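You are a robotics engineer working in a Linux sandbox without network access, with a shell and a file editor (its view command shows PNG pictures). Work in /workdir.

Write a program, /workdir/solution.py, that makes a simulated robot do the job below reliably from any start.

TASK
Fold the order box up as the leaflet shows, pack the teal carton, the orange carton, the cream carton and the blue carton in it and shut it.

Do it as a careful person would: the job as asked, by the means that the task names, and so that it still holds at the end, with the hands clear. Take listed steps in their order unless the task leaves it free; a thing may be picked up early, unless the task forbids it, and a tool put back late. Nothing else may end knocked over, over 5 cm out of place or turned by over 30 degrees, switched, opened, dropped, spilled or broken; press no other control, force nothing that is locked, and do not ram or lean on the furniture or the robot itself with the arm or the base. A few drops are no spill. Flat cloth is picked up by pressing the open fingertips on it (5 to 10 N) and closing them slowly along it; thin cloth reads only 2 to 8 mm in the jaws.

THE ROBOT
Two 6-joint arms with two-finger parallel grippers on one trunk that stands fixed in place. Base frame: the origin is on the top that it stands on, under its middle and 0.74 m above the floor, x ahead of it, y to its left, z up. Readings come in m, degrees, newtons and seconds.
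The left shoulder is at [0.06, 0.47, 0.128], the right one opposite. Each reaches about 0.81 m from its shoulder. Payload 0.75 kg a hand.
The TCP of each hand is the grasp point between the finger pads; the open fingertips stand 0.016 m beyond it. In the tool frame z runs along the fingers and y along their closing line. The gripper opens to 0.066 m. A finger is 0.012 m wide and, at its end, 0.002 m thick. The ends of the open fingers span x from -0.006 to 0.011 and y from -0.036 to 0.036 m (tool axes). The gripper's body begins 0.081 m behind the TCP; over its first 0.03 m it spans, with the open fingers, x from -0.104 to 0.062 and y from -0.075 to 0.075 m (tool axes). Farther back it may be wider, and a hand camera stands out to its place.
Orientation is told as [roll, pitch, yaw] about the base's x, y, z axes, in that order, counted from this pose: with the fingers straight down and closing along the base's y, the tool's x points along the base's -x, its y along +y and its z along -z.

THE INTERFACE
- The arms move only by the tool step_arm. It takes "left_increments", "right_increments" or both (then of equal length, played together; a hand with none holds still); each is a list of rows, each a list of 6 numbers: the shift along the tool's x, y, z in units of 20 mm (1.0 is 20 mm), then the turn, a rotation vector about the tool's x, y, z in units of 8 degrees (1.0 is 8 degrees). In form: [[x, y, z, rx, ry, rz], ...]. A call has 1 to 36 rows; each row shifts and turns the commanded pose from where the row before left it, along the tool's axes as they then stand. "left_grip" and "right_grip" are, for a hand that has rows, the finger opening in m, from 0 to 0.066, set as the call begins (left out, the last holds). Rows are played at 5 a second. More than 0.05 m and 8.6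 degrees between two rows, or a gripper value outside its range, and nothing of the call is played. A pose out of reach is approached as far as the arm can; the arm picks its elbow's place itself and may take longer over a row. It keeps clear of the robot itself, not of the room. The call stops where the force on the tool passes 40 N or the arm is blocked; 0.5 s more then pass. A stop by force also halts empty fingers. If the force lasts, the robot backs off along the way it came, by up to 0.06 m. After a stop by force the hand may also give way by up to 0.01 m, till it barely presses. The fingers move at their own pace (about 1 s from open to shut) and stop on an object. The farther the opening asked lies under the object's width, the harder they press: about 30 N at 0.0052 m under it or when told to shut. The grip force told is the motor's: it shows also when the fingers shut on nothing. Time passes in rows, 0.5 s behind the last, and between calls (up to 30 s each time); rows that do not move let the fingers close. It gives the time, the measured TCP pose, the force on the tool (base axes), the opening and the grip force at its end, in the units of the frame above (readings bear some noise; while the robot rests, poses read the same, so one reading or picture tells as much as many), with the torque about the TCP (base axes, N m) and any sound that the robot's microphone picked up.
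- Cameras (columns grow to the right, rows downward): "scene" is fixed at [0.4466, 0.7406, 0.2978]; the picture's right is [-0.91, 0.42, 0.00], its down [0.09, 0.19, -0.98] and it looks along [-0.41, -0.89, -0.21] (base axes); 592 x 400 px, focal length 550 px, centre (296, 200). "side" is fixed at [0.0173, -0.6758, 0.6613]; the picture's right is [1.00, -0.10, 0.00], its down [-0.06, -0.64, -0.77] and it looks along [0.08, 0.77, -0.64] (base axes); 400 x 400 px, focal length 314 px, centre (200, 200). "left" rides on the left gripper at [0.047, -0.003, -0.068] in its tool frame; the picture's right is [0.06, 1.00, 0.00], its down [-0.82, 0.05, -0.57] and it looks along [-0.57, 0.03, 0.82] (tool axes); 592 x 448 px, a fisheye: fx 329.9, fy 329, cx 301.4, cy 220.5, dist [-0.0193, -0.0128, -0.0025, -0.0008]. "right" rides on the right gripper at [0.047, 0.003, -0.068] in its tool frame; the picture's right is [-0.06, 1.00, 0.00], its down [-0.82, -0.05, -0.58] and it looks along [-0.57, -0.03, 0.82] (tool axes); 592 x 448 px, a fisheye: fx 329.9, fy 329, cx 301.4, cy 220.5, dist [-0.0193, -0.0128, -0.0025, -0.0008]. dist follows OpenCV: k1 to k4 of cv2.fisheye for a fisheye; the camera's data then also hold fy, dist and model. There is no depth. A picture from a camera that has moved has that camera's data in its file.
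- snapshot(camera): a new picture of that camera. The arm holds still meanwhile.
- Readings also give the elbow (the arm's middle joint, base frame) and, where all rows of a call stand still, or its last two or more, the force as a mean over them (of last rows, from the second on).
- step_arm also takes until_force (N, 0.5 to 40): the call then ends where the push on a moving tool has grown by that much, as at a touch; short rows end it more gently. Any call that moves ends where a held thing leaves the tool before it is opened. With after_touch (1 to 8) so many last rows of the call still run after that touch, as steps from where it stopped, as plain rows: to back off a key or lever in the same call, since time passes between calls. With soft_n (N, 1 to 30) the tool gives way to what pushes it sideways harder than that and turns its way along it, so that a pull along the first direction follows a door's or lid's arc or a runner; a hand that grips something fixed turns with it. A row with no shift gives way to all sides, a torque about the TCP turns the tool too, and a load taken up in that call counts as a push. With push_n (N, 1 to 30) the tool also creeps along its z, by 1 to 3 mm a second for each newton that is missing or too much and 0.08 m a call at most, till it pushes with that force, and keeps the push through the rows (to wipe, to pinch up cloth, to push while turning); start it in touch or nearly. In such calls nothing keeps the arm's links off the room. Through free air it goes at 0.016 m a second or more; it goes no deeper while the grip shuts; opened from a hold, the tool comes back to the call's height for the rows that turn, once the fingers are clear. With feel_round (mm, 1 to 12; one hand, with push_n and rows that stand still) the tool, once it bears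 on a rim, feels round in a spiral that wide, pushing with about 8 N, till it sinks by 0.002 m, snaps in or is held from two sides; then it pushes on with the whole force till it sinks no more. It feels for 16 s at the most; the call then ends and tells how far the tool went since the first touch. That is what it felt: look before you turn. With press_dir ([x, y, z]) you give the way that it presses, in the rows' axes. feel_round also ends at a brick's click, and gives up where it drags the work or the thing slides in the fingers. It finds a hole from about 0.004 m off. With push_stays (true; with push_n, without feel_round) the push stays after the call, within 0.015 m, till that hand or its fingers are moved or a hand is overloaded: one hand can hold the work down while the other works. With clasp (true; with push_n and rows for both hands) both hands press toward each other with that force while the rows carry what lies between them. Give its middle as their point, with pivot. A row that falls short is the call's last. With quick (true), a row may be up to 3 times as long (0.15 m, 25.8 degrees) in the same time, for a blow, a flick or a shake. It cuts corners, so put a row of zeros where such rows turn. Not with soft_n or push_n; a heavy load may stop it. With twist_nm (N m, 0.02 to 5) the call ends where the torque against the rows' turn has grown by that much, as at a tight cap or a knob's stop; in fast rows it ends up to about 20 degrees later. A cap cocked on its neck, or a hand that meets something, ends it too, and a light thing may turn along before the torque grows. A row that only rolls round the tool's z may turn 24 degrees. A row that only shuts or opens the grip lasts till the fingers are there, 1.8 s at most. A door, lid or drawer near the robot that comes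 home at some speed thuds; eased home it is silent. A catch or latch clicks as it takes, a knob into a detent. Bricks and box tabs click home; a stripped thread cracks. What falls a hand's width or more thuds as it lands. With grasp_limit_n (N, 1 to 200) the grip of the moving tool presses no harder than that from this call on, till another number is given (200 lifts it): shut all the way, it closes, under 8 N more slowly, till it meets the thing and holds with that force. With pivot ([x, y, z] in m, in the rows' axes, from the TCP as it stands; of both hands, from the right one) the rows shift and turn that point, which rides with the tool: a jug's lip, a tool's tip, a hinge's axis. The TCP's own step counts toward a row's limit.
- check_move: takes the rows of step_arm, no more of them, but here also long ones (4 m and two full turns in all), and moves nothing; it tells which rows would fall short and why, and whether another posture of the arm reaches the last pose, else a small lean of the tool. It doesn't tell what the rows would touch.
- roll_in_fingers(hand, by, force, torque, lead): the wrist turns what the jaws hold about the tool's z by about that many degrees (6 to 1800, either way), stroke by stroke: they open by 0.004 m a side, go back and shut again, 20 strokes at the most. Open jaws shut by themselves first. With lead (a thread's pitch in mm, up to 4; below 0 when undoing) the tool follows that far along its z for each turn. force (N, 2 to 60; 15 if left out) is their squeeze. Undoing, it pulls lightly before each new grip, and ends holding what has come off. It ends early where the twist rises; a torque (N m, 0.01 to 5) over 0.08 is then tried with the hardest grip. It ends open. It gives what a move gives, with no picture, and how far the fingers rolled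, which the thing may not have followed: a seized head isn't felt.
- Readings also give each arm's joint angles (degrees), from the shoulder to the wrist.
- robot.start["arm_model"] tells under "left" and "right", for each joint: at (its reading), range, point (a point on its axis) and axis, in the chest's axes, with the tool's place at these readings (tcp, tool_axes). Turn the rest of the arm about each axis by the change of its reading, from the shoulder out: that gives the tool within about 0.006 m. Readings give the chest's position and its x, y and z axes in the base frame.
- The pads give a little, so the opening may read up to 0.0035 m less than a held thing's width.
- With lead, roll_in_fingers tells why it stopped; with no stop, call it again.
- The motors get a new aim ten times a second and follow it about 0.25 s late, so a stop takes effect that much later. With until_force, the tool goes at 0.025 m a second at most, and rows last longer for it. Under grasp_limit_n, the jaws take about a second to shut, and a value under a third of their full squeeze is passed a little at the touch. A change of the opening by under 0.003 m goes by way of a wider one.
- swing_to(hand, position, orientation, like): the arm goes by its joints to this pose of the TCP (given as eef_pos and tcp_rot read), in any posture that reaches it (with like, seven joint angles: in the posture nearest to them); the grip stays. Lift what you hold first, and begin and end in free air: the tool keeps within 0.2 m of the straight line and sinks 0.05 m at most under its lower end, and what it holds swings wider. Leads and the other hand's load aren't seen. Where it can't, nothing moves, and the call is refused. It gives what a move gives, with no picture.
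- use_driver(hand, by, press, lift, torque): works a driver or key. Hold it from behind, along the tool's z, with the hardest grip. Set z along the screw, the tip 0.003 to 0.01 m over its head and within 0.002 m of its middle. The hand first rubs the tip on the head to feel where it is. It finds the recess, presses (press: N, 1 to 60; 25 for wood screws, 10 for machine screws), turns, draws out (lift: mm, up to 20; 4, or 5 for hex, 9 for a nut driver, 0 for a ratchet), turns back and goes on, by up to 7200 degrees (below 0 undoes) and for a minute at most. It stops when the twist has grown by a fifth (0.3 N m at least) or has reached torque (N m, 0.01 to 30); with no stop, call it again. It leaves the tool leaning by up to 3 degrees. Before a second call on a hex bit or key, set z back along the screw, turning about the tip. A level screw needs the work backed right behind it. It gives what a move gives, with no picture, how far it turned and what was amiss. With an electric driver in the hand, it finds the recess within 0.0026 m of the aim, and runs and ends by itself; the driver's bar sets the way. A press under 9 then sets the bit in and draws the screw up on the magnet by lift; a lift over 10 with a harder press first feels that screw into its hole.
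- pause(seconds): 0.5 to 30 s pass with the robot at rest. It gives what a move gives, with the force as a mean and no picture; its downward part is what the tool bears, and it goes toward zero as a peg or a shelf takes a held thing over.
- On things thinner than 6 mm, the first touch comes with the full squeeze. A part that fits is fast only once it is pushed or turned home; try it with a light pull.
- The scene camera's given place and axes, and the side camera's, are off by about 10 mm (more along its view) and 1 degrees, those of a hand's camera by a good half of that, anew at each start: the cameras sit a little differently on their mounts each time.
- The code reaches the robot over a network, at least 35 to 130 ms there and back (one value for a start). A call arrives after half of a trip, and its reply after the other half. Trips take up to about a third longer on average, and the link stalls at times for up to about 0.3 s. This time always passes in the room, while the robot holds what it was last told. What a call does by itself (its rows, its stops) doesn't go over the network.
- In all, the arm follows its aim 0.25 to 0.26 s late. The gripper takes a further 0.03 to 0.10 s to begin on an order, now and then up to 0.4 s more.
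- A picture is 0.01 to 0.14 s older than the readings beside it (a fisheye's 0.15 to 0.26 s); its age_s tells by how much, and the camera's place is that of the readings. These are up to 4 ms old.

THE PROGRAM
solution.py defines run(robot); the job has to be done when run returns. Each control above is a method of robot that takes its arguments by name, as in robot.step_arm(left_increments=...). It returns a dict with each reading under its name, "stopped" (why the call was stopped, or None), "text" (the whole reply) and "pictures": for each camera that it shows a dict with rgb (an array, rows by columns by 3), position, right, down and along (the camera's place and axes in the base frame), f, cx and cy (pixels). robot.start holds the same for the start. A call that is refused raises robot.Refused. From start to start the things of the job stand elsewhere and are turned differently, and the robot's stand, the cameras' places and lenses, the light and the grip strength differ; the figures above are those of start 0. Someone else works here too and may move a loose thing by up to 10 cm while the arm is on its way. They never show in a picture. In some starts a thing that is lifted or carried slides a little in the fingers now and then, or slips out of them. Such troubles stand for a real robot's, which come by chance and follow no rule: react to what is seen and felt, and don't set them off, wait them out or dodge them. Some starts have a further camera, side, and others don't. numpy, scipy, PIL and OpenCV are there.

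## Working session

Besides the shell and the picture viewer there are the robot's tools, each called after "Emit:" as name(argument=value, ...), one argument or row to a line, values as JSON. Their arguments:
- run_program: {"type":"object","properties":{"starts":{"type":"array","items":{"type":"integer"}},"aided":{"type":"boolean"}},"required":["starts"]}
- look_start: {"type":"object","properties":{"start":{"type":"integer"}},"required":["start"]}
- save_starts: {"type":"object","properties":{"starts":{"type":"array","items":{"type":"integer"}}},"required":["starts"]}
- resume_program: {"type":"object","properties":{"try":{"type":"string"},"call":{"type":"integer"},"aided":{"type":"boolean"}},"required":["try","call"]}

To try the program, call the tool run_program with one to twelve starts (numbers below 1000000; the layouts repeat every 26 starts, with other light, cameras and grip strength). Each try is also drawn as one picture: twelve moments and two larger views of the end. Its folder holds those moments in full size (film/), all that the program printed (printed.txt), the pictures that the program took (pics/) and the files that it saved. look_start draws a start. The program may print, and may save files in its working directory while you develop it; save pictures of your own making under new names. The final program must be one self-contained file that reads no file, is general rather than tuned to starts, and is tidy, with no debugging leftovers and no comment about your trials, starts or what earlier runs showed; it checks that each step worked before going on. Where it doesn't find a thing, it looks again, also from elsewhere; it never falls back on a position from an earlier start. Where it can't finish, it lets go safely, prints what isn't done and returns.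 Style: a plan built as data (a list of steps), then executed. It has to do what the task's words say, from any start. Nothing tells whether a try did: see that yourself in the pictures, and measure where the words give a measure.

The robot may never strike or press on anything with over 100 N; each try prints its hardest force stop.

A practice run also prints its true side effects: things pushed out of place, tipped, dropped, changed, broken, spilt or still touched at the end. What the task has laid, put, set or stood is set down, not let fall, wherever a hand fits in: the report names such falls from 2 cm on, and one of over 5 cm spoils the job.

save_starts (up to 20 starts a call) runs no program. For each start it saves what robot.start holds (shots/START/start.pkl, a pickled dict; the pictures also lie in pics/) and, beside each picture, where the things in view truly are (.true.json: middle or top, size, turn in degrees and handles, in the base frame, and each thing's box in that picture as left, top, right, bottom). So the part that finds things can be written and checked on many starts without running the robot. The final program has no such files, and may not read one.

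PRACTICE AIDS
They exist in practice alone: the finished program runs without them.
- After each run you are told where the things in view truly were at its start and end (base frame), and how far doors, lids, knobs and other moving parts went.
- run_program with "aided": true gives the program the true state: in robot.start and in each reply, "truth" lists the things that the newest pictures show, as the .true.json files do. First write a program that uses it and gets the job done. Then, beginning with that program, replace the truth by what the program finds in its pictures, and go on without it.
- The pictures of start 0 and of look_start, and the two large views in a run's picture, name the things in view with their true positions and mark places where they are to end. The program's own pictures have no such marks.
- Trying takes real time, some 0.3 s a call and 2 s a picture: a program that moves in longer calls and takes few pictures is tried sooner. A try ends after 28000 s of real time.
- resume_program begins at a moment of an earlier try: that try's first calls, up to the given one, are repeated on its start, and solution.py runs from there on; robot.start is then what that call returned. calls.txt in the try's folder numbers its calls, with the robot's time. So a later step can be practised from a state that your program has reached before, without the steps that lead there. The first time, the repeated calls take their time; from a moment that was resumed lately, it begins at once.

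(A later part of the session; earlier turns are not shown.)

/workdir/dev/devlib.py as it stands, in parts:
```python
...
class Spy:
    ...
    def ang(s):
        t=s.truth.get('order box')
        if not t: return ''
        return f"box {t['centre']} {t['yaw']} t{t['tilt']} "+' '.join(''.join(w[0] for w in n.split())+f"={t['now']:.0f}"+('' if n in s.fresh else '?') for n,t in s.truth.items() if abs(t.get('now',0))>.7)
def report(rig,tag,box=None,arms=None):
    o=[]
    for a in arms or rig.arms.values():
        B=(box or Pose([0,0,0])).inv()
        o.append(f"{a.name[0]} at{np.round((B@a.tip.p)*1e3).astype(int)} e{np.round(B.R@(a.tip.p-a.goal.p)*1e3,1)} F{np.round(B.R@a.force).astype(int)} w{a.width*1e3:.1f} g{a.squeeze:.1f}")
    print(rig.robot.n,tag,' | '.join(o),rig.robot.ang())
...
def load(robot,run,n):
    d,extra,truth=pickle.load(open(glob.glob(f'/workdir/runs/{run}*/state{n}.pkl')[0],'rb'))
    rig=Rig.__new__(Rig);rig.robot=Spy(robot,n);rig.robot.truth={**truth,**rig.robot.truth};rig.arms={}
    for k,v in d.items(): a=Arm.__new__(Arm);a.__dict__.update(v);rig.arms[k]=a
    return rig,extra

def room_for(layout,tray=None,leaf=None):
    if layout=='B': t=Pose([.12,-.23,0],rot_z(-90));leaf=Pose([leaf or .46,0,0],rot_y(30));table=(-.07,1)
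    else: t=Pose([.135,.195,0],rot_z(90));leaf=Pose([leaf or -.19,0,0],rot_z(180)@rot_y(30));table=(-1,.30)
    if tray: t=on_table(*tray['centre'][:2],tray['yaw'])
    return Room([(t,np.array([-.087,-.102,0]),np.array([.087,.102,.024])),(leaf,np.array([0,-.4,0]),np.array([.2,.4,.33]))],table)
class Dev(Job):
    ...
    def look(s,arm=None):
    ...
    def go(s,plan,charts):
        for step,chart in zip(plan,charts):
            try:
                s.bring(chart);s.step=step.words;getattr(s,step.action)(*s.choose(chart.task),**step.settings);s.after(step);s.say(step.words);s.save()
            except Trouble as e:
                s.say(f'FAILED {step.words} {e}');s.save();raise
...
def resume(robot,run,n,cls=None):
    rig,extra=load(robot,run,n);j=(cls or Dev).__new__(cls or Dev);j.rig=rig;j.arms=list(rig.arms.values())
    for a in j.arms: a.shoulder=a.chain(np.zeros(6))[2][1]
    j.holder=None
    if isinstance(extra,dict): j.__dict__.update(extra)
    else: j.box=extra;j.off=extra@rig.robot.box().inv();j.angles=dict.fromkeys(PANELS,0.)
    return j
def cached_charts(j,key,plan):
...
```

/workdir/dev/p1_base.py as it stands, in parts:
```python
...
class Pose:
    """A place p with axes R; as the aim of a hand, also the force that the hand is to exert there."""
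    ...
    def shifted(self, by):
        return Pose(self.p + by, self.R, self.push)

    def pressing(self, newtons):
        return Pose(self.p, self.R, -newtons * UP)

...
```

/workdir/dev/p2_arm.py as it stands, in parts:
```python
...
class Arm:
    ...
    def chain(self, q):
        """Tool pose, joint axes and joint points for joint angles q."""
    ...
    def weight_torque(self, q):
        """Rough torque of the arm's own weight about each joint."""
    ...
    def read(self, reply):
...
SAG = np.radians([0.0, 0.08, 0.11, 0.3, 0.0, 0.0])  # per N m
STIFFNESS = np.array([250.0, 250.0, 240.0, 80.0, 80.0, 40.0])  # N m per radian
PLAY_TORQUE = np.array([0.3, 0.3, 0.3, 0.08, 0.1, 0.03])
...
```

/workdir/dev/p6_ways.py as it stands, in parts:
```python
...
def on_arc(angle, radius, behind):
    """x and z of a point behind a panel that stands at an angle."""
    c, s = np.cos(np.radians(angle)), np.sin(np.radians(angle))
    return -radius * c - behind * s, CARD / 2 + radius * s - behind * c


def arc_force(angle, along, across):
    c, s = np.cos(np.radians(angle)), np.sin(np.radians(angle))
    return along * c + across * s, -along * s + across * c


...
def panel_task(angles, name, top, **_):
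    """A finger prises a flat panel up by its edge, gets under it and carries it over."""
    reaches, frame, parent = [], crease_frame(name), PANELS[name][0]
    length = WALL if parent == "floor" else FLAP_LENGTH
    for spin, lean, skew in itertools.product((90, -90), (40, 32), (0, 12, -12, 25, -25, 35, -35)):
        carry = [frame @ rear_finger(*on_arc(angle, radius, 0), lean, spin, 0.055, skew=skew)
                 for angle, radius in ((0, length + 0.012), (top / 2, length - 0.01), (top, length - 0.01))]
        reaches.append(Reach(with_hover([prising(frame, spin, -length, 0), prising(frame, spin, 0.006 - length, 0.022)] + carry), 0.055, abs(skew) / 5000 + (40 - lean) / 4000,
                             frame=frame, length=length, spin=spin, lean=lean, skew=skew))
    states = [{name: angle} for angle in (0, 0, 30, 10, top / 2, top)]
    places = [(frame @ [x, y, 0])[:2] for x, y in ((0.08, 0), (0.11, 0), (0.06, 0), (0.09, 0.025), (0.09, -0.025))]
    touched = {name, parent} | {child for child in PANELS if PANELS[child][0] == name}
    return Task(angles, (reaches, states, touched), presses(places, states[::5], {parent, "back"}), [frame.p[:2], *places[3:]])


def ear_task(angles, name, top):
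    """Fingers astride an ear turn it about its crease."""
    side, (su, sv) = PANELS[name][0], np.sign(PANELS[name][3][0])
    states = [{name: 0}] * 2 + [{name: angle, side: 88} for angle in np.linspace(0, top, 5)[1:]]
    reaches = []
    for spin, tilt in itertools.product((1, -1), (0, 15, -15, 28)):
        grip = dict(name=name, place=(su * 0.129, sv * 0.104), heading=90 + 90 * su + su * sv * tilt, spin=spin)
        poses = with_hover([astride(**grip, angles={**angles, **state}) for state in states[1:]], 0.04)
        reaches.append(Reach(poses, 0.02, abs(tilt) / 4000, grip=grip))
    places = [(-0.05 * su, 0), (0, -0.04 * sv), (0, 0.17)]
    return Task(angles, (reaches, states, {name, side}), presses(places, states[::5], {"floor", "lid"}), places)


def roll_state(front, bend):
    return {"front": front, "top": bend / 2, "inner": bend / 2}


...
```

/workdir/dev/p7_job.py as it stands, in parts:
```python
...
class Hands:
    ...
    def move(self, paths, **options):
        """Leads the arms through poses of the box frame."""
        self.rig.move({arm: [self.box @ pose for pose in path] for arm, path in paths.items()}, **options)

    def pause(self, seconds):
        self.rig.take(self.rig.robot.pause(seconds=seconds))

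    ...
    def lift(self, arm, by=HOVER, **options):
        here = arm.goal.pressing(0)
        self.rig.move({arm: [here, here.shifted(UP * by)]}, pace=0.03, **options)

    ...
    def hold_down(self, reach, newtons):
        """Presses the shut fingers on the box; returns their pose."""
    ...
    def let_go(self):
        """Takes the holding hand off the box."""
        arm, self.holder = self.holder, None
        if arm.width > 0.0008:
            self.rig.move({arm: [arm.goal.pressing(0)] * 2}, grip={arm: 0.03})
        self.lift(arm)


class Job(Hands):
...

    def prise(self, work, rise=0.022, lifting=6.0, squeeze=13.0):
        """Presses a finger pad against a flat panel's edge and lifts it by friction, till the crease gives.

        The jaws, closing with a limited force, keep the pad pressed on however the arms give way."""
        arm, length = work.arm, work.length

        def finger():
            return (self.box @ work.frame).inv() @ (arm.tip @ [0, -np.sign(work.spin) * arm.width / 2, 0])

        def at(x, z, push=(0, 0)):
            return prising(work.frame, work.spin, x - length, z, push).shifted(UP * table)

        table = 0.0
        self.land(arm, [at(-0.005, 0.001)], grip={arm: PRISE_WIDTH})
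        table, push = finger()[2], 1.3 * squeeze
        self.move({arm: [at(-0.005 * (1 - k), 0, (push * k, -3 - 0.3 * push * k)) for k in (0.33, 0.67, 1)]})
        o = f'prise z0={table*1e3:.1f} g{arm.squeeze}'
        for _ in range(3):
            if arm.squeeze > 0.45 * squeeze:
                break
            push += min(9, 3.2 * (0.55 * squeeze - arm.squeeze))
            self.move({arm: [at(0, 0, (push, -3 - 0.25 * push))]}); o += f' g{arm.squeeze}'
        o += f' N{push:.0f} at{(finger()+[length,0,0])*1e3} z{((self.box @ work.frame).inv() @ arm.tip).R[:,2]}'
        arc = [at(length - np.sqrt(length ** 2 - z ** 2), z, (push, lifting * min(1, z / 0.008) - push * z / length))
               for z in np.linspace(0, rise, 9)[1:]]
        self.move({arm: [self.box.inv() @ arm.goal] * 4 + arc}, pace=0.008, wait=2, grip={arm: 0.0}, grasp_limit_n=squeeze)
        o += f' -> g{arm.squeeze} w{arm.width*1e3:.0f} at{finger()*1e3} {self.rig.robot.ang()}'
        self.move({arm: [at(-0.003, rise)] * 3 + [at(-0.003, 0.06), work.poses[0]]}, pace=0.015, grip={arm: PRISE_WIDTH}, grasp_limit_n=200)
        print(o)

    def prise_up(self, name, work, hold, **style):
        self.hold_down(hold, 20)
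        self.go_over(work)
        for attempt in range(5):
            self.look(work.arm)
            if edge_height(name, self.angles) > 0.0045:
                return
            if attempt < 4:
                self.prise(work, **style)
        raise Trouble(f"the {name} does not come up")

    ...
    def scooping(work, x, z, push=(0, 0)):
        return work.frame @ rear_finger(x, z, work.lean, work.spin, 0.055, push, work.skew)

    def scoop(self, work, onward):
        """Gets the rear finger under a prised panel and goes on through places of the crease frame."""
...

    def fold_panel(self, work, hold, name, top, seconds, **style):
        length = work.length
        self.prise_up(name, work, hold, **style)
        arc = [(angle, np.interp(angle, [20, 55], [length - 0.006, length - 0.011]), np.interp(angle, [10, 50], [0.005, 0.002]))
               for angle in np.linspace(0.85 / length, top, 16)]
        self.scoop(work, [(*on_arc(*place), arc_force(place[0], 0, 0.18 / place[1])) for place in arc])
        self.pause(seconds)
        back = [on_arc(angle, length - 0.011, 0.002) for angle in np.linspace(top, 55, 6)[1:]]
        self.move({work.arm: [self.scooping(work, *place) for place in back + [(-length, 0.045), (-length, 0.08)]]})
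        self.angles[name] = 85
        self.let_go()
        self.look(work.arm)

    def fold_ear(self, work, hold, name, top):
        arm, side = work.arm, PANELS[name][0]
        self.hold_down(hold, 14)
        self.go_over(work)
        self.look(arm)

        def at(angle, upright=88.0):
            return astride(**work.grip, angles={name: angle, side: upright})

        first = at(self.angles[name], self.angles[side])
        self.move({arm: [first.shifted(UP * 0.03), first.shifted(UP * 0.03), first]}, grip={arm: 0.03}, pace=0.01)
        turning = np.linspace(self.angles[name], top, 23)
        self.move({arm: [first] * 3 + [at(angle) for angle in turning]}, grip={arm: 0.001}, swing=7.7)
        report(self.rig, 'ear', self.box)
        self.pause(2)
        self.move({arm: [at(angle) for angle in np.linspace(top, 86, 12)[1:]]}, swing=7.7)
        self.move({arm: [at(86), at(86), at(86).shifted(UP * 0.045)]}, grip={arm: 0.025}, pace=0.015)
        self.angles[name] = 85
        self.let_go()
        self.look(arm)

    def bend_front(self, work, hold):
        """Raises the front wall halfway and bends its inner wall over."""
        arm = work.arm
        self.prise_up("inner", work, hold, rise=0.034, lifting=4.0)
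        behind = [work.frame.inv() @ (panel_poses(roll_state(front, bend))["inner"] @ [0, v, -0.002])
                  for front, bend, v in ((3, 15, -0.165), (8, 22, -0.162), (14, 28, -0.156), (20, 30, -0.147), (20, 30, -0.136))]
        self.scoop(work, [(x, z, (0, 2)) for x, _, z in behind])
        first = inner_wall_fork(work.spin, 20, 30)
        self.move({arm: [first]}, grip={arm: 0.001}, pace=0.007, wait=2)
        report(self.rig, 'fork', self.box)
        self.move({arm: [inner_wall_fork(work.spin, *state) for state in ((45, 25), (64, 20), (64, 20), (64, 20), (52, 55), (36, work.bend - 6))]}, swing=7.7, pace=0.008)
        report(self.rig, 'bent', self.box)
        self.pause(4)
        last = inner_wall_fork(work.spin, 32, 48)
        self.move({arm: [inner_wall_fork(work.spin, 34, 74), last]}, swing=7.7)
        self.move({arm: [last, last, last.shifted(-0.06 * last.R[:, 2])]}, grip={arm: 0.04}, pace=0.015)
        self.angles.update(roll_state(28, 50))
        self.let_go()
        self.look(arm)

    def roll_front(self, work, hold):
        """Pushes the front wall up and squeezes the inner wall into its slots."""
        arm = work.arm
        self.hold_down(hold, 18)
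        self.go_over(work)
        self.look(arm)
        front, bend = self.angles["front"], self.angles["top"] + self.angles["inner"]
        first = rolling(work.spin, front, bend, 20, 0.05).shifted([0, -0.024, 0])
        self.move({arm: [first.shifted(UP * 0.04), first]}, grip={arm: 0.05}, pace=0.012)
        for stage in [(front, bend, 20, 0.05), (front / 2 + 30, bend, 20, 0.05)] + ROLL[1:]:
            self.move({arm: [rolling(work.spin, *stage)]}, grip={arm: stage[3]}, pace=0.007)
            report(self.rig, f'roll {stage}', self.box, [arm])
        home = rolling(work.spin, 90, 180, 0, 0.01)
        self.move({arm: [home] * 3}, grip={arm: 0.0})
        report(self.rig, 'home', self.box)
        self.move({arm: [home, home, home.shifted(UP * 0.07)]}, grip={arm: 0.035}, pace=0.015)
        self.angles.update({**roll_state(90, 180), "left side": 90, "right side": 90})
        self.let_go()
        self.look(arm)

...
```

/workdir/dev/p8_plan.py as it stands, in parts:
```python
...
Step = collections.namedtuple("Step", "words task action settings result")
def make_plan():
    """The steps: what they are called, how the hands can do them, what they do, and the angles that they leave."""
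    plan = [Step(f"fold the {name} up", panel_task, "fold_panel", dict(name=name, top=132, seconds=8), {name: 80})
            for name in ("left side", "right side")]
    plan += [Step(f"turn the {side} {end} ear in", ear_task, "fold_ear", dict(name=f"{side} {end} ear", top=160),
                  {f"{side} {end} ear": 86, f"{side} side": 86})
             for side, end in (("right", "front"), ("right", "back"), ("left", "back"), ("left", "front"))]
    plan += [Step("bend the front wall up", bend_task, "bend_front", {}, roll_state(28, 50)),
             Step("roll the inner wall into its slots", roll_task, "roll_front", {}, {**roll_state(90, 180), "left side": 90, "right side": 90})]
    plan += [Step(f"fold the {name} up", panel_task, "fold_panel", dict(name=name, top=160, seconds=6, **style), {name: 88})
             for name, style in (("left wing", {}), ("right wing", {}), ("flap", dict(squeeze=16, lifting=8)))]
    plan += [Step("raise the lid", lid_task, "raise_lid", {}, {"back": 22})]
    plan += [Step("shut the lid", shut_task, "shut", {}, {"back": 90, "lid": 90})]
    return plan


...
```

View /workdir/runs/040_start24/film.png

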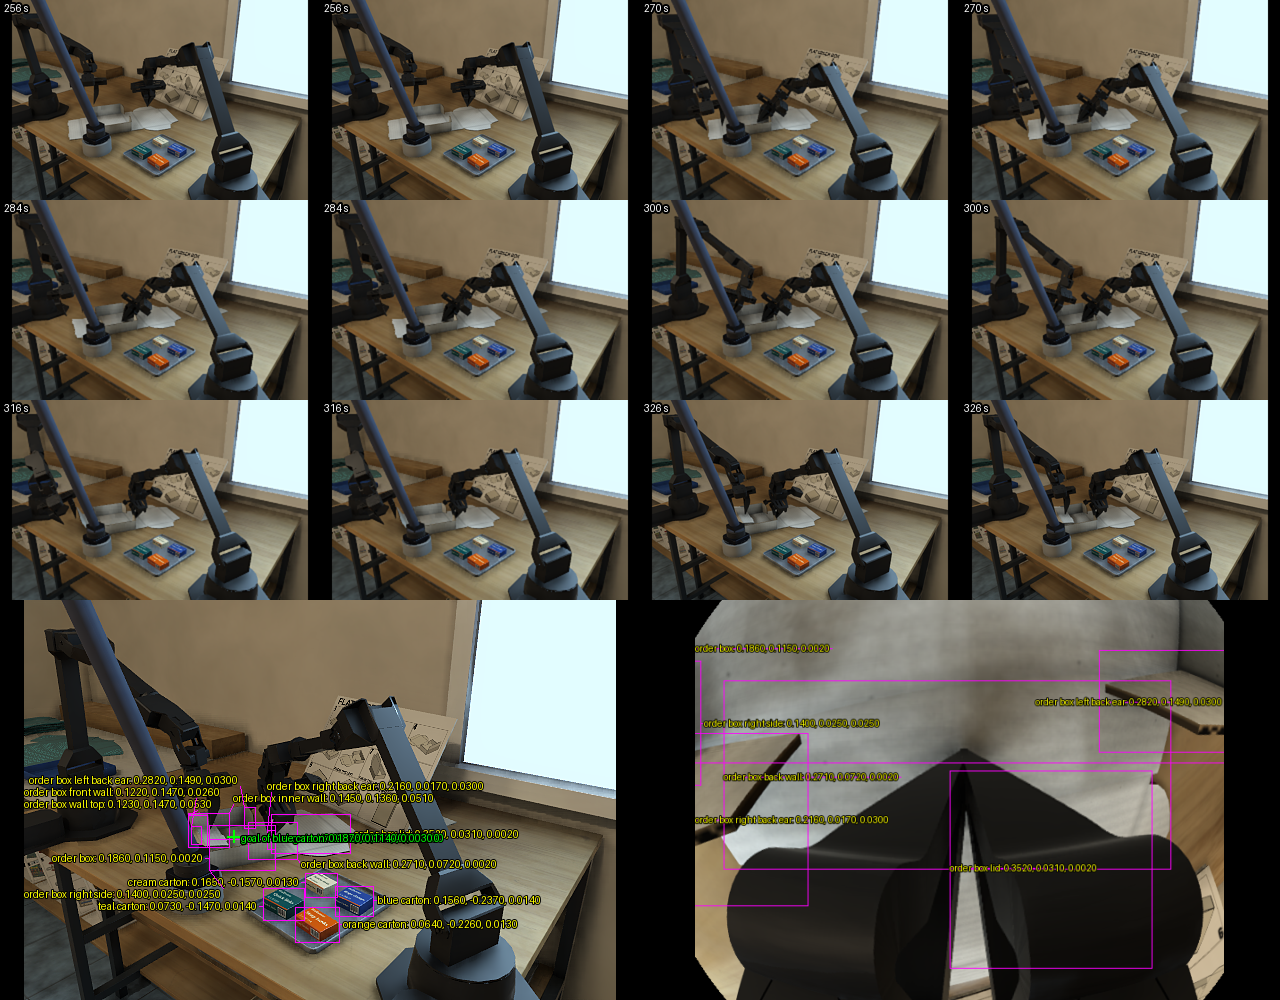

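```bash
cd /workdir && cat > tmp/stiff.py <<'EOF'
import sys; sys.path.insert(0,'/workdir/dev')
from devlib import *
class R: start={};Refused=Exception
j=resume(R,'038_start24',146)
L=pickle.load(open(f'/workdir/runs/{sys.argv[1]}/log.pkl','rb'))
for a in j.arms:
    X=[];Y=[]
    for n,d in L:
        d=d[a.name];tool,ax,pt=a.chain(d['q'])
        tau=np.cross(ax,tool.p-pt)@d['F']+ax@np.array(d['M'])
        dq=d['qc']-d['q'];X.append(dq+SAG*a.weight_torque(d['q']));Y.append(-tau)
        if a.name=='left' or n<160: print(n,a.name[0],'dq',np.degrees(dq),'tau',-tau,'g',d['g'],'push',d['push'].round(),'F',d['F'])
    X=np.array(X);Y=np.array(Y)
    for i in range(6):
        p=np.polyfit(X[:-1,i],Y[:-1,i],1);print(i,p,np.std(np.polyval(p,X[:-1,i])-Y[:-1,i]))
EOF
python3 tmp/stiff.py 040_start24
```

```text
147 l dq [ 0.15 -0.98 -0.77 -0.    0.11  0.72] tau [-0.26 -1.14 -1.27 -0.01 -0.03  0.1 ] g 0.0 push [0. 0. 0.] F [-0.7  0.2 -4.5]
148 l dq [ 0.17 -0.95 -0.65  0.02  0.13  0.68] tau [-0.16 -1.09 -0.82 -0.01  0.22  0.06] g 0.1 push [0. 0. 0.] F [-0.1 -1.  -4.4]
149 l dq [ 0.17 -0.9  -0.56  0.03  0.09  0.62] tau [-0.13 -0.83 -0.55  0.02  0.25  0.07] g 0.1 push [0. 0. 0.] F [ 0.  -1.  -3.5]
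150 l dq [ 0.2  -0.89 -0.56 -0.02  0.11  0.68] tau [-0.13 -0.72 -0.3   0.05  0.33  0.09] g 0.0 push [0. 0. 0.] F [ 0.2 -1.4 -3.1]
151 l dq [-27.12  -1.07  -2.96  11.05   3.99 -36.7 ] tau [0.32 1.   1.4  0.27 0.17 0.05] g 0.0 push [0. 0. 0.] F [ 1.2 -1.5  3.9]
153 l dq [ 0.02  0.4   0.22 -0.03 -0.7   0.1 ] tau [ 0.16  2.39  1.22  0.16 -0.47  0.16] g 0.0 push [ 0.  0. -1.] F [ 1.4  2.1 10.2]
154 l dq [-1.38  0.28 -1.13 -1.35 -0.58  0.43] tau [-1.86  1.04 -2.92 -1.39 -2.32 -0.04] g 3.5 push [14. -9. -8.] F [-6.1 12.7  9.6]
155 l dq [-1.85  0.18 -1.35 -2.01 -1.    0.45] tau [-2.32  1.17 -4.07 -1.88 -3.1  -0.03] g 6.4 push [ 22. -14.  -9.] F [-7.4 16.8 12.1]
156 l dq [-2.84 -0.21 -1.95 -1.82 -1.66  0.02] tau [-3.88 -0.03 -5.36 -1.9  -3.57 -0.17] g 10.4 push [ 22. -14.  -5.] F [-13.4  15.9   4.1]
157 l dq [ 0.81 -1.06  0.08 -0.45 -0.31  0.89] tau [0.21 0.44 3.12 0.31 1.63 0.05] g 0.0 push [0. 0. 0.] F [ 0.2 -8.9  0.6]
159 l dq [-0.27  0.76  0.01 -0.64 -0.44  0.95] tau [-0.92  4.19  1.83  0.39 -1.24  0.24] g 0.0 push [ 0.  0. -1.] F [-2.3  5.1 18.9]
160 l dq [-0.95 -0.21 -0.13 -0.89  0.57  0.4 ] tau [-1.44  0.86  1.15 -0.24  0.45 -0.02] g 1.3 push [0. 0. 2.] F [-5.3  0.4  3.2]
161 l dq [ 0.44 -0.39  0.28 -0.    0.06 -0.05] tau [ 0.61  0.92  1.11  0.8  -0.08  0.03] g 33.0 push [0. 0. 0.] F [ 2.9 -2.6  2.3]
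162 l dq [-0.14  0.08 -0.9   0.53 -0.27 -0.27] tau [-0.71  0.62 -2.91  0.3  -2.15 -0.13] g 33.0 push [0. 0. 0.] F [-3.7 10.2  4. ]
163 l dq [-0.11 -0.08 -0.81  0.41 -0.43 -0.2 ] tau [-0.29  1.   -2.69  0.38 -2.21 -0.12] g 32.6 push [0. 0. 0.] F [-2.5 10.7  5.2]
164 l dq [ 0.35 -1.18  0.11 -0.36 -0.13  0.26] tau [0.03 0.46 2.31 0.06 1.45 0.01] g 33.3 push [0. 0. 0.] F [ 0.6 -6.  -0.8]
165 l dq [ 0.13 -1.03 -0.92  0.34 -0.07 -0.64] tau [ 0.42 -1.57 -1.87  0.17 -0.24 -0.  ] g 0.1 push [0. 0. 0.] F [ 1.4  1.  -5.5]
166 l dq [ 0.1  -1.02 -0.79  0.34 -0.2  -0.66] tau [ 0.45 -1.54 -1.66  0.17 -0.08 -0.04] g 0.0 push [0. 0. 0.] F [ 1.4  0.4 -5.6]
168 l dq [ 0.07 -0.95 -0.62  0.29 -0.18 -0.58] tau [ 0.24 -1.14 -0.85  0.11  0.19 -0.02] g 0.1 push [0. 0. 0.] F [ 0.8 -0.9 -4.2]
169 l dq [ 0.07 -0.94 -0.6   0.27 -0.18 -0.57] tau [ 0.02 -0.94 -0.86 -0.08  0.06 -0.03] g 0.1 push [0. 0. 0.] F [ 0.  -0.2 -3.4]
170 l dq [ 0.04 -0.91 -0.56  0.32 -0.18 -0.62] tau [ 0.47 -0.9  -0.42  0.28  0.32 -0.03] g 0.1 push [0. 0. 0.] F [ 1.5 -1.6 -3.4]
171 l dq [-20.74   0.26  -9.62  12.79   2.52 -29.05] tau [-0.29  0.21  2.74  0.36  1.48  0.07] g 0.0 push [0. 0. 0.] F [-2.6 -7.9  0.1]
173 l dq [-0.38  0.33 -0.27 -0.16 -0.33  0.35] tau [-0.2   0.64  0.68  0.06 -0.06  0.09] g 0.1 push [0. 0. 0.] F [-0.6 -0.1  3. ]
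174 l dq [-0.56  0.01 -0.9  -0.42 -0.15 -0.23] tau [-0.23 -0.13 -3.14 -0.85 -1.9  -0.2 ] g 0.1 push [0. 0. 0.] F [-0.8 10.4  2.6]
175 l dq [-0.63 -0.82 -1.09 -0.21  0.09 -0.21] tau [-0.36 -1.71 -1.64 -0.49  0.13 -0.04] g 0.0 push [0. 0. 0.] F [-1.3  0.5 -6.6]
176 l dq [-0.59 -0.06 -0.94 -0.42 -0.27 -0.29] tau [-0.47 -0.32 -3.03 -0.9  -1.51 -0.13] g 0.0 push [0. 0. 0.] F [-2.4  9.3  0. ]
177 l dq [-1.67  0.03 -1.27 -0.59 -0.6  -0.51] tau [-2.01  0.81 -3.89 -1.41 -2.68 -0.16] g 0.0 push [0. 0. 0.] F [-9.4 14.6  5.4]
178 l dq [-1.73  0.66 -0.71 -0.68 -1.07 -0.54] tau [-2.25  3.67 -2.64 -1.09 -3.22 -0.24] g 0.0 push [0. 0. 0.] F [-10.8  17.1  14.1]
179 l dq [-1.47  2.2  -0.72 -0.14 -1.02 -0.94] tau [-2.07  8.15 -1.34 -0.71 -4.38 -0.2 ] g 0.0 push [0. 0. 0.] F [-11.6  24.   28.1]
180 l dq [-1.45  3.38 -0.28  1.38 -1.16 -2.2 ] tau [0.34 1.16 2.14 0.2  0.68 0.05] g 0.1 push [0. 0. 0.] F [ 1.9 -3.7  3.2]
0 [-0.36 -0.6 ] 1.0603212525923527
1 [128.4    0.48] 1.00648938745196
2 [-7.84 -1.01] 2.1333628034997867
3 [ 4.65 -0.29] 0.6555336600864848
4 [47.62 -0.72] 1.3212937488533267
5 [-0.11 -0.02] 0.10964496189148225
147 r dq [ 0.45  3.34 -1.27 -0.35 -5.17  0.89] tau [-0.88 -1.62  1.15 -0.39  1.65 -0.14] g 25.8 push [0. 0. 0.] F [ 2.4  9.2 -3. ]
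148 r dq [  0.51 -21.66  17.09 136.51 147.31   7.82] tau [-1.9  -0.45 -3.51  0.38  3.62 -0.13] g 26.2 push [0. 0. 0.] F [ -7.6 -17.    0.7]
149 r dq [ 0.19 -0.17 -0.4   0.03 -0.11  0.1 ] tau [ 0.56  3.09  1.86 -0.67 -0.14 -0.11] g 25.2 push [ 0.  0. -1.] F [1.3 1.4 5.4]
150 r dq [ 0.16  2.03  0.93 -2.27 -0.12  0.48] tau [ 1.94 14.    9.48 -3.37 -1.67  0.16] g 25.7 push [  0.   0. -20.] F [ 6.1 10.5 22.4]
151 r dq [ 0.16  2.08  0.87 -2.33 -0.13  0.48] tau [ 2.28 13.65  9.39 -3.27 -1.86  0.16] g 25.9 push [  0.   0. -20.] F [ 6.6 10.6 21.6]
153 r dq [ 0.16  2.11  0.81 -2.34 -0.23  0.47] tau [ 1.27 13.74  8.83 -3.31 -1.17  0.16] g 26.5 push [  0.   0. -20.] F [ 4.3  8.2 22.4]
154 r dq [ 0.16  2.11  0.76 -2.34 -0.23  0.47] tau [ 1.31 13.91  9.07 -3.39 -1.33  0.17] g 25.7 push [  0.   0. -20.] F [ 4.5  8.9 22.5]
155 r dq [ 0.16  2.13  0.74 -2.34 -0.24  0.48] tau [ 1.71 13.79  8.73 -3.21 -1.1   0.13] g 25.6 push [  0.   0. -20.] F [ 4.7  7.1 22.6]
156 r dq [ 2.17  2.37  0.57 -1.68  0.19  0.5 ] tau [ 3.44 14.03  7.57 -2.48  0.11  0.14] g 24.9 push [  0.   0. -20.] F [ 5.9 -1.3 24.4]
157 r dq [ 2.17  2.4   0.52 -1.69  0.13  0.48] tau [ 3.79 13.89  7.27 -2.3   0.39  0.14] g 25.6 push [  0.   0. -20.] F [ 6.3 -2.7 24.5]
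159 r dq [ 2.16  2.42  0.43 -1.75  0.03  0.53] tau [ 2.97 14.12  7.37 -2.49  0.48  0.18] g 26.0 push [  0.   0. -20.] F [ 5.  -2.2 24.9]
0 [35.71  0.81] 1.2890654003092146
1 [19.57  9.43] 5.052355001691517
2 [2.02 5.53] 3.478850995043999
3 [ 0.15 -1.33] 1.3822137949685072
4 [1.28 0.24] 0.9478174670151265
5 [-0.03  0.09] 0.08126984436826898
```

```bash
cd /workdir
cut -c1-260 runs/016_start*/printed.txt | head -60; cut -c1-260 runs/015_start*/printed.txt | tail -22
```

```text
64 up l at[-112    0   87] e[ 0.3 -0.2 -0.8] F[ 0 -1 -3] w49.9 box [0.155, 0.023, 0.002] -84.0 t0 lbe=-1 ls=68 lfe=-1
65 shut l at[-152    1   27] e[-2.   0.5 -2.5] F[2 0 4] w0.0 box [0.155, 0.023, 0.002] -84.0 t0 lbe=-1 ls=68 lfe=-1
66 135 l at[-72   1  29] e[0.8 1.1 0.1] F[-9  0  5] w0.0 box [0.155, 0.023, 0.002] -84.0 t0 lbe=-1 ls=133 lfe=-1
67  l at[-71   1  28] e[ 1.7  0.9 -0.9] F[-5  0  2] w0.0 box [0.155, 0.023, 0.002] -84.0 t0 lbe=-2 ls=136 lfe=-2
68 out l at[-128    1   24] e[-2.6  1.  -2.4] F[ 2 -1  5] w0.0 box [0.155, 0.023, 0.002] -84.0 t0 lbe=-1 ls=80 lfe=-1
69  l at[-129    1   23] e[-3.2  0.9 -2.9] F[ 1 -1  4] w0.0 box [0.155, 0.023, 0.002] -84.0 t0 lbe=-1 ls=80 lfe=-1
70 150 l at[-68   0  24] e[-1.1  0.3  2.3] F[-21  -3  16] w0.0 box [0.155, 0.023, 0.001] -84.0 t0 lbe=-17 ls=144 lfe=-17
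71 out l at[-128    1   23] e[-2.6  1.5 -3.4] F[-1 -2  0] w0.0 box [0.155, 0.023, 0.002] -84.0 t0 lbe=-8 ls=82 lfe=-8
72  l at[-129    1   22] e[-3.1  1.5 -3.8] F[ 0 -1  2] w0.0 box [0.155, 0.023, 0.002] -84.0 t0 lbe=-8 ls=82 lfe=-8
  !! 73 ['stopped in row 16 (left hand): the force on the tool passed its limit at 44 N (the readings are from after the stop); the commanded pose is now the measured one']
73 165 l at[-64   1  23] e[0. 0. 0.] F[-1 -1  2] w0.0 box [0.155, 0.023, 0.002] -84.0 t0 lbe=-39 ls=149 lfe=-39
74 out l at[-124    1   30] e[1.5 0.8 3.6] F[ 2 -1  4] w0.0 box [0.155, 0.022, 0.002] -84.0 t0 lbe=-16 ls=84 lfe=-16
75  l at[-125    1   29] e[0.9 1.1 3.1] F[ 1 -1  4] w0.0 box [0.155, 0.022, 0.002] -84.0 t0 lbe=-16 ls=84 lfe=-16
76 178 l at[-51   2  23] e[ 9.4  1.7 17. ] F[-5 -2 13] w0.0 box [0.158, 0.013, 0.002] -83.0 t0 lbe=-40 ls=152 lfe=-40
77 out l at[-126    2   27] e[0.3 1.9 2.1] F[ 2 -1  5] w0.0 box [0.159, 0.013, 0.002] -83.0 t0 lbe=-21 ls=87 lfe=-21
78  l at[-127    2   26] e[-0.3  1.7  1.2] F[ 2 -1  4] w0.0 box [0.159, 0.013, 0.002] -83.0 t0 lbe=-21 ls=87 lfe=-21
79 178 l at[-55   2  19] e[ 5.4  1.6 13.7] F[-14  -1  17] w0.0 box [0.159, 0.01, 0.002] -83.0 t0 lbe=-42 ls=151 lfe=-42
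80  l at[-53   2  17] e[ 7.4  1.7 11.3] F[-3  1  8] w0.0 box [0.159, 0.01, 0.002] -83.0 t0 lbe=-64 ls=156 lfe=-64
81 out l at[-125    0   28] e[1.2 0.4 2.5] F[ 1 -2  5] w0.0 box [0.159, 0.01, 0.002] -83.0 t0 lbe=-36 ls=93 lfe=-36
82  l at[-126    0   27] e[0.5 0.3 1.9] F[2 0 2] w0.0 box [0.159, 0.01, 0.002] -83.0 t0 lbe=-36 ls=93 lfe=-36
84  l at[-128    1   26] e[-1.2  0.9  0.6] F[ 0 -1  1] w0.0 box [0.159, 0.01, 0.002] -83.0 t0 lbe=-36 ls=93 lfe=-36
STATE 84
50 90 l at[-77   2  51] e[ 0.1  1.7 -0.4] F[-11   1   0] w50.9 box [0.155, 0.023, 0.002] -84.0 t0 ls=88
    tip [-98.23   1.65  36.68]
51 out l at[-110    0   39] e[-2.   0.3 -1.6] F[ 5  1 -3] w49.9 box [0.155, 0.023, 0.002] -84.0 t0 ls=43
    tip [-130.03    0.39   24.48]
52  l at[-110    1   39] e[-2.7  1.2 -1.9] F[ 3  1 -3] w49.9 box [0.155, 0.023, 0.002] -84.0 t0 ls=43
53 105 l at[-69   1  50] e[-1.3  0.7 -0.9] F[-11  -1   4] w50.6 box [0.155, 0.023, 0.002] -84.0 t0 ls=102
    tip [-90.19   0.52  35.56]
54 out l at[-102    0   46] e[-2.  -0.2 -2.1] F[ 7 -1  0] w49.9 box [0.155, 0.023, 0.002] -84.0 t0 ls=51
    tip [-122.72   -0.2    31.47]
55  l at[-103    1   45] e[-3.1  1.1 -2.4] F[ 6  2 -4] w49.9 box [0.155, 0.023, 0.002] -84.0 t0 ls=50
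56 120 l at[-59   1  48] e[0.3 0.7 0. ] F[-10   0   2] w50.4 box [0.155, 0.023, 0.002] -84.0 t0 ls=120
    tip [-79.59   0.61  33.23]
57 out l at[-93   2  50] e[-1.9  2.  -2.5] F[ 6  2 -3] w50.1 box [0.155, 0.023, 0.002] -84.0 t0 ls=65
    tip [-113.59    2.01   36.07]
58  l at[-94   3  50] e[-2.5  2.6 -2.9] F[ 5  2 -2] w50.1 box [0.155, 0.023, 0.002] -84.0 t0 ls=64
59 135 l at[-52   2  42] e[ 0.1  1.6 -0.1] F[-11   0   6] w50.2 box [0.155, 0.023, 0.002] -84.0 t0 lbe=-1 ls=135 lfe=-1
    tip [-72.01   1.6   27.7 ]
60 out l at[-84  -1  52] e[-2.6 -1.2 -3.8] F[ 8  0 -1] w50.1 box [0.155, 0.023, 0.002] -84.0 t0 lbe=-1 ls=80 lfe=-1
    tip [-104.28   -1.2    37.64]
61  l at[-85  -1  51] e[-3.7 -1.4 -4.2] F[ 7 -1 -2] w50.1 box [0.155, 0.023, 0.002] -84.0 t0 lbe=-1 ls=78 lfe=-1
63  l at[-85  -1  52] e[-4.4 -0.7 -3.6] F[ 1 -1  0] w50.1 box [0.155, 0.023, 0.002] -84.0 t0 lbe=-1 ls=77 lfe=-1
STATE 63
```

```bash
cd /workdir && python3 - <<'EOF'
s=open('dev/p2_arm.py').read()
s=s.replace("[250.0, 250.0, 240.0, 80.0, 80.0, 40.0]","[95.0, 250.0, 240.0, 70.0, 80.0, 40.0]")
open('dev/p2_arm.py','w').write(s)
s=open('dev/p7_job.py').read()
s=s.replace("lifting=6.0, squeeze=13.0","lifting=6.0, squeeze=11.5").replace("finger()[2], 1.3 * squeeze","finger()[2], 1.2 * squeeze")
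s=s.replace("push += min(9, 3.2 * (0.55 * squeeze - arm.squeeze))","push += min(7, 2.6 * (0.55 * squeeze - arm.squeeze))")
s=s.replace("self.hold_down(hold, 20)","self.hold_down(hold, 26)")
a=s.index('    def fold_panel');b=s.index('    def fold_ear')
s=s[:a]+'''    def fold_panel(self, work, hold, name, top, seconds, **style):
        """Folds a flat panel far past upright and holds it there, so that it springs back to about upright."""
        arm, length = work.arm, work.length
        self.prise_up(name, work, hold, **style)

        def place(angle, newtons=4.5):
            radius = length - np.interp(angle, [20, 55, 120, 145], [0.006, 0.011, 0.011, 0.008])
            return *on_arc(angle, radius, np.interp(angle, [10, 50], [0.005, 0.002])), arc_force(angle, 0, newtons)

        self.scoop(work, [place(angle) for angle in np.linspace(0.85 / length, top, 18)])
        for newtons in (10, 15, 20, 25):
            x, _, z = self.rear_tip(work)
            print('   over', newtons, np.degrees(np.arctan2(z - CARD / 2, -x)) + 3, np.hypot(x, z), arm.force, self.rig.robot.ang())
            if np.degrees(np.arctan2(z - CARD / 2, -x)) + 3 > top - 3 or np.linalg.norm(arm.force) > 30:
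                break
            self.move({arm: [self.scooping(work, *place(top, newtons))]}, wait=2)
        self.pause(seconds)
        report(self.rig, 'held', self.box)
        back = [place(angle, 0) for angle in np.linspace(top, 60, 7)]
        self.move({arm: [self.scooping(work, *place) for place in back + [(-length, 0.045), (-length, 0.08)]]})
        self.angles[name] = 85
        self.let_go()
        self.look(arm)

'''+s[b:]
s=s.replace('''        def finger():
            return (self.box @ work.frame).inv() @ (arm.tip @ [0, -np.sign(work.spin) * arm.width / 2, 0])

''','').replace("finger()","self.rear_tip(work)")
s=s.replace('''    def prise(self''','''    def rear_tip(self, work):
        """Where the rear fingertip is, in the crease frame."""
        return (self.box @ work.frame).inv() @ (work.arm.tip @ [0, -np.sign(work.spin) * work.arm.width / 2, 0])

    def prise(self''')
s=s.replace('''        first = at(self.angles[name], self.angles[side])
        self.move({arm: [first.shifted(UP * 0.03), first.shifted(UP * 0.03), first]}, grip={arm: 0.03}, pace=0.01)
        turning = np.linspace(self.angles[name], top, 23)
        self.move({arm: [first] * 3 + [at(angle) for angle in turning]}, grip={arm: 0.001}, swing=7.7)
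''','''        start = max(self.angles[name], 0)
        first = Pose(at(self.angles[name], self.angles[side]).p, at(start, self.angles[side]).R)
        self.move({arm: [first.shifted(UP * 0.03), first.shifted(UP * 0.03), first]}, grip={arm: 0.04}, pace=0.01)
        self.move({arm: [first] * 2 + [at(angle) for angle in np.linspace(start, top, 23)]}, grip={arm: 0.001}, pace=0.008, swing=7.7)
''')
s=s.replace('''        report(self.rig, 'home', self.box)
''','''        report(self.rig, 'home', self.box)
        self.move({arm: [home.shifted(UP * -0.005).pressing(12)]}, wait=2)
        report(self.rig, 'down', self.box)
''')
open('dev/p7_job.py','w').write(s)
s=open('dev/p6_ways.py').read()
s=s.replace('''    return {"front": front, "top": bend / 2, "inner": bend / 2}''','''    """The inner wall's crease takes most of a bend till that wall meets the ears."""
    top = np.interp(bend, [0, 50, 145, 180], [0, 14, 25, 90])
    return {"front": front, "top": top, "inner": bend - top}''')
s=s.replace('''    states = [{name: angle} for angle in (0, 0, 30, 10, top / 2, top)]
''','''    children = [child for child in PANELS if PANELS[child][0] == name]
    states = [{name: angle} for angle in (0, 0, 30, 10, top / 2)] + [{name: top, **dict.fromkeys(children, -45)}]
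''').replace("touched = {name, parent} | {child for child in PANELS if PANELS[child][0] == name}","touched = {name, parent, *children}")
s=s.replace("    states = [{name: 0}] * 2 + [","    states = [{}, {name: 0}] + [")
open('dev/p6_ways.py','w').write(s)
s=open('dev/p8_plan.py').read()
s=s.replace('''    plan = [Step(f"fold the {name} up", panel_task, "fold_panel", dict(name=name, top=132, seconds=8), {name: 80})
            for name in ("left side", "right side")]''','''    plan = [Step(f"fold the {side} side up", panel_task, "fold_panel", dict(name=f"{side} side", top=152, seconds=8),
                 {f"{side} side": 88, f"{side} front ear": -22, f"{side} back ear": -22}) for side in ("left", "right")]''')
s=s.replace('{f"{side} {end} ear": 86, f"{side} side": 86}','{f"{side} {end} ear": 86}').replace("roll_state(28, 50)","roll_state(24, 42)").replace("squeeze=16","squeeze=14")
open('dev/p8_plan.py','w').write(s)
EOF
cat > solution.py <<'EOF'
import sys; sys.path.insert(0,'/workdir/dev')
import devlib; from devlib import *
def script(j,first=0,last=99):
    j.room=room_for('B',dict(centre=[.116,-.192],yaw=-96),.49);plan=make_plan();charts=cached_charts(j,24,plan)
    j.go(plan[first:last],charts[first:last])
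def run(robot):
    j=resume(robot,'018_start24',23)
    for a in j.arms: j.lift(a,.03)
    script(j)
if __name__=='__main__':
    from fake import Dry
    script(Dry(24))
EOF
OMP_NUM_THREADS=1 python3 solution.py 2>&1 | grep -v over | cut -c1-200 | tail -52
```

```text
   use room 10 l c4 [-115    0    4] z[ 0.1  0.  -1. ] x[-0. -1. -0.] q5 37 || r c5 [13  0  3] z[-0.4 -0.2 -0.9] x[-0.7 -0.4  0.5] q5 40 gap 15
## 14 fold the left side up t=42 cpu=106
   shift [165. 116.] -100 -> [280. 120.] 110 16
   use room 20 l c0 [-97   0  28] z[ 0.  0. -1.] x[ 0. -1.  0.] q5 50 None
   use room 12 l c2 [115   0   4] z[-0.1  0.  -1. ] x[ 0.  1. -0.] q5 25 || r c5 [-13   0   3] z[ 0.5  0.  -0.9] x[0.9 0.  0.5] q5 53 gap 18
## 33 fold the right side up t=99 cpu=107
   use room 20 l c0 [  98 -104   34] z[-0.  0. -1.] x[0. 1. 0.] q5 53 || r c5 [  0 170   3] z[ 0.2 -0.1 -1. ] x[ 0.5  0.9 -0. ] q5 48 gap 40
## 42 turn the right front ear in t=122 cpu=107
   shift [280. 120.] 110 -> [320. 180.] 160 5
   use room 20 l c0 [-97   0  28] z[ 0.  0. -1.] x[0. 1. 0.] q5 69 None
   use room 17 l c4 [ 98 104  34] z[-0.   0.3 -1. ] x[-0.  -1.  -0.3] q5 37 || r c10 [  0 170   3] z[ 0.3 -0.6 -0.7] x[ 0.9  0.5 -0. ] q5 31 gap 19
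## 56 turn the right back ear in t=156 cpu=107
   use room 18 l c0 [-98 104  34] z[ 0.  0. -1.] x[0. 1. 0.] q5 71 || r c7 [  0 170   3] z[-0.5  0.  -0.9] x[-0.9 -0.   0.5] q5 77 gap 34
## 66 turn the left back ear in t=181 cpu=108
   use room 20 l c0 [ -98 -104   34] z[ 0.  0. -1.] x[ 0. -1.  0.] q5 65 || r c5 [  0 170   3] z[ 0.2 -0.1 -1. ] x[ 0.8 -0.5  0.3] q5 62 gap 40
## 76 turn the left front ear in t=208 cpu=108
   use room 17 l c7 [   0 -143    4] z[ 0.   0.1 -1. ] x[ 1. -0. -0.] q5 50 || r c8 [30 30  3] z[ 0.3 -0.6 -0.7] x[-0.9 -0.5 -0. ] q5 39 gap 19
## 91 bend the front wall up t=247 cpu=108
   use room 20 l c0 [   0 -188   36] z[ 0.   0.3 -0.9] x[ 1. -0. -0.] q5 54 || r c9 [  0 100   3] z[-0.3 -0.4 -0.9] x[ 0.4  0.7 -0.5] q5 42 gap 31
## 109 roll the inner wall into its slots t=275 cpu=108
   use room 15 r c2 [-102  190    4] z[ 0.1  0.  -1. ] x[-0.  1. -0.] q5 70 || l c8 [ 18 190   3] z[-0.7  0.  -0.7] x[-0. -1. -0.] q5 45 gap 24
## 122 fold the left wing up t=313 cpu=109
   use room 5 r c2 [102 190   4] z[-0.1  0.  -1. ] x[ 0.  1. -0.] q5 70 || l c8 [-18 190   3] z[ 0.6  0.3 -0.7] x[ 0.5 -0.9 -0. ] q5 97 gap 15
## 135 fold the right wing up t=351 cpu=109
   shift [320. 180.] 160 -> [340.   0.] -170 10
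   use room 20 l c0 [  0 -68  25] z[ 0.  0. -1.] x[ 1. -0.  0.] q5 56 None
   use room 18 r c2 [  0 263   4] z[ 0.  -0.1 -1. ] x[ 1.  0. -0.] q5 50 || l c8 [  0 143   3] z[ 0.   0.7 -0.7] x[-1.  0. -0.] q5 30 gap 24
## 154 fold the flap up t=403 cpu=110
   use room 20 r c5 [  0 253  21] z[ 0. -0. -1.] x[1. 0. 0.] q5 56 || l c1 [0 0 3] z[ 0.1  0.2 -1. ] x[0.5 0.8 0.3] q5 60 gap 40
## 163 raise the lid t=425 cpu=110
   use room 9 r c0 [  0 263  54] z[ 0.  -0.9 -0.5] x[ 1.  0. -0.] q5 57 || l c4 [ 70 -68  25] z[-0.5  0.  -0.9] x[-0.9 -0.   0.5] q5 62 gap 15
## 184 shut the lid t=466 cpu=111
```

Emit:
resume_program(
  try="018_start24",
  call=23,
  aided=true,
)

```text
start 24: the program crashed; ended at 412 s after 182 calls; force stops 1, the hardest at 40 N; side effects: order lid is still touched; picture: runs/041_start24/film.png
truly, at the start (base frame, m): order box middle [0.165, 0.116, 0.002], turned -100.0 degrees; teal carton middle [0.073, -0.147, 0.014], turned -93.0 degrees; order box inside top [0.167, 0.116, 0.003], turned -100.0 degrees; orange carton middle [0.064, -0.226, 0.013], turned -99.0 degrees; cream carton middle [0.165, -0.157, 0.013], turned -99.0 degrees; blue carton middle [0.156, -0.237, 0.014], turned -93.0 degrees; order box left back ear middle [0.28, 0.218, 0.002], turned to 0.0 degrees (shut 90.0, open 0.0); order box left lid wing middle [0.37, 0.191, 0.002], turned to 0.0 degrees (shut 90.0, open 0.0); order box left side middle [0.186, 0.235, 0.002], turned to 0.0 degrees (shut 90.0, open 0.0); order box left front ear middle [0.09, 0.252, 0.002], turned to -0.0 degrees (shut 90.0, open 0.0); order box lid middle [0.348, 0.084, 0.002], turned to 0.0 degrees (shut 90.0, open 0.0); order box back wall middle [0.259, 0.099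, 0.002], turned to -0.0 degrees (shut 90.0, open 0.0)
truly, at the end (base frame, m): order box middle [0.343, 0.202, 0.002], turned 150.0 degrees; teal carton middle [0.073, -0.147, 0.014], turned -93.0 degrees; order box inside top [0.342, 0.201, 0.003], turned 150.0 degrees; orange carton middle [0.064, -0.226, 0.013], turned -99.0 degrees; cream carton middle [0.165, -0.157, 0.013], turned -99.0 degrees; blue carton middle [0.156, -0.237, 0.014], turned -93.0 degrees; order box lid middle [0.25, 0.041, 0.002], turned to 0.0 degrees (shut 90.0, open 0.0); order box left lid wing middle [0.343, -0.016, 0.004], turned to 7.1 degrees (shut 90.0, open 0.0); order box right lid wing middle [0.153, 0.094, 0.002], turned to 0.3 degrees (shut 90.0, open 0.0); order box back wall middle [0.295, 0.12, 0.002], turned to -0.0 degrees (shut 90.0, open 0.0); order box lid flap middle [0.206, -0.033, 0.002], turned to 0.3 degrees (shut 90.0, open 0.0); order box left back ear middle [0.369, 0.106, 0.026], turned to 84.7 degrees (shut 90.0, open 0.0); order box right back ear middle [0.247, 0.176, 0.025], turned to 84.8 degrees (shut 90.0, open 0.0); order box left side middle [0.427, 0.154, 0.026], turned to 87.9 degrees (shut 90.0, open 0.0); order box right side middle [0.26, 0.251, 0.026], turned to 90.3 degrees (shut 90.0, open 0.0); order box left front ear middle [0.437, 0.229, 0.027], turned to 87.1 degrees (shut 90.0, open 0.0)
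truly, parts that move: order box left back ear turns from 90 (shut) to 0 (open) degrees: 0 at the start, -72.5 to 151 on the way, 84.7 at the end; order box left lid wing turns from 90 (shut) to 0 (open) degrees: 0 at the start, 0 to 26.3 on the way, 7.1 at the end; order box left side turns from 90 (shut) to 0 (open) degrees: 0 at the start, 0 to 158.9 on the way, 87.9 at the end; order box left front ear turns from 90 (shut) to 0 (open) degrees: -0 at the start, -72.6 to 154.9 on the way, 87.1 at the end; order box lid turns from 90 (shut) to 0 (open) degrees: 0 at the start, -0.2 to 2.4 on the way, 0 at the end; order box back wall turns from 90 (shut) to 0 (open) degrees: -0 at the start, -2.8 to 0.8 on the way, -0 at the end; order box right back ear turns from 90 (shut) to 0 (open) degrees: 0 at the start, -58.1 to 152.3 on the way, 84.8 at the end; order box right lid wing turns from 90 (shut) to 0 (open) degrees: 0 at the start, 0 to 0.3 on the way, 0.3 at the end
easured one']
## 205 FAILED fold the left wing up a move was cut short: stopped in row 3 (left hand): the force on the tool passed its limit at 40 N (the readings are from after the stop); the commanded pose is now the measured one box [0.343, 0.202, 0.002] 150.0 t0 lbe=85 llw=7 ls=88 lfe=87 fw=51? wt=29? iw=68? rbe=85 rs=90 rfe=88?
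STATE 205
Traceback (most recent call last):
  File "solution.py", line 9, in run
    script(j)
    ~~~~~~^^^
  File "solution.py", line 5, in script
    j.go(plan[first:last],charts[first:last])
    ~~~~^^^^^^^^^^^^^^^^^^^^^^^^^^^^^^^^^^^^^
  File "/workdir/dev/devlib.py", line 65, in go
    s.bring(chart);s.step=step.words;getattr(s,step.action)(*s.choose(chart.task),**step.settings);s.after(step);s.say(step.words);s.save()
                                     ~~~~~~~~~~~~~~~~~~~~~~^^^^^^^^^^^^^^^^^^^^^^^^^^^^^^^^^^^^^^^
  File "/workdir/dev/p7_job.py", line 218, in fold_panel
    self.prise_up(name, work, hold, **style)
    ~~~~~~~~~~~~~^^^^^^^^^^^^^^^^^^^^^^^^^^^
  File "/workdir/dev/p7_job.py", line 198, in prise_up
    self.prise(work, **style)
    ~~~~~~~~~~^^^^^^^^^^^^^^^
  File "/workdir/dev/p7_job.py", line 187, in prise
    self.move({arm: [at(-0.003, rise)] * 3 + [at(-0.003, 0.06), work.poses[0]]}, pace=0.015, grip={arm: PRISE_WIDTH}, grasp_limit_n=200)
    ~~~~~~~~~^^^^^^^^^^^^^^^^^^^^^^^^^^^^^^^^^^^^^^^^^^^^^^^^^^^^^^^^^^^^^^^^^^^^^^^^^^^^^^^^^^^^^^^^^^^^^^^^^^^^^^^^^^^^^^^^^^^^^^^^^^^
  File "/workdir/dev/p7_job.py", line 15, in move
    self.rig.move({arm: [self.box @ pose for pose in path] for arm, path in paths.items()}, **options)
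    ~~~~~~~~~~~~~^^^^^^^^^^^^^^^^^^^^^^^^^^^^^^^^^^^^^^^^^^^^^^^^^^^^^^^^^^^^^^^^^^^^^^^^^^^^^^^^^^^^^
  File "/workdir/dev/p2_arm.py", line 189, in move
    self.play({arm: plan[first:first + 36] for arm, plan in plans.items()}, grip or {}, options)
    ~~~~~~~~~^^^^^^^^^^^^^^^^^^^^^^^^^^^^^^^^^^^^^^^^^^^^^^^^^^^^^^^^^^^^^^^^^^^^^^^^^^^^^^^^^^^
  File "/workdir/dev/p2_arm.py", line 207, in play
    raise Trouble(f"a move was cut short: {reply['stopped'] or 'out of reach'}")
devlib.Trouble: a move was cut short: stopped in row 3 (left hand): the force on the tool passed its limit at 40 N (the readings are from after the stop); the commanded pose is now the measured one
```

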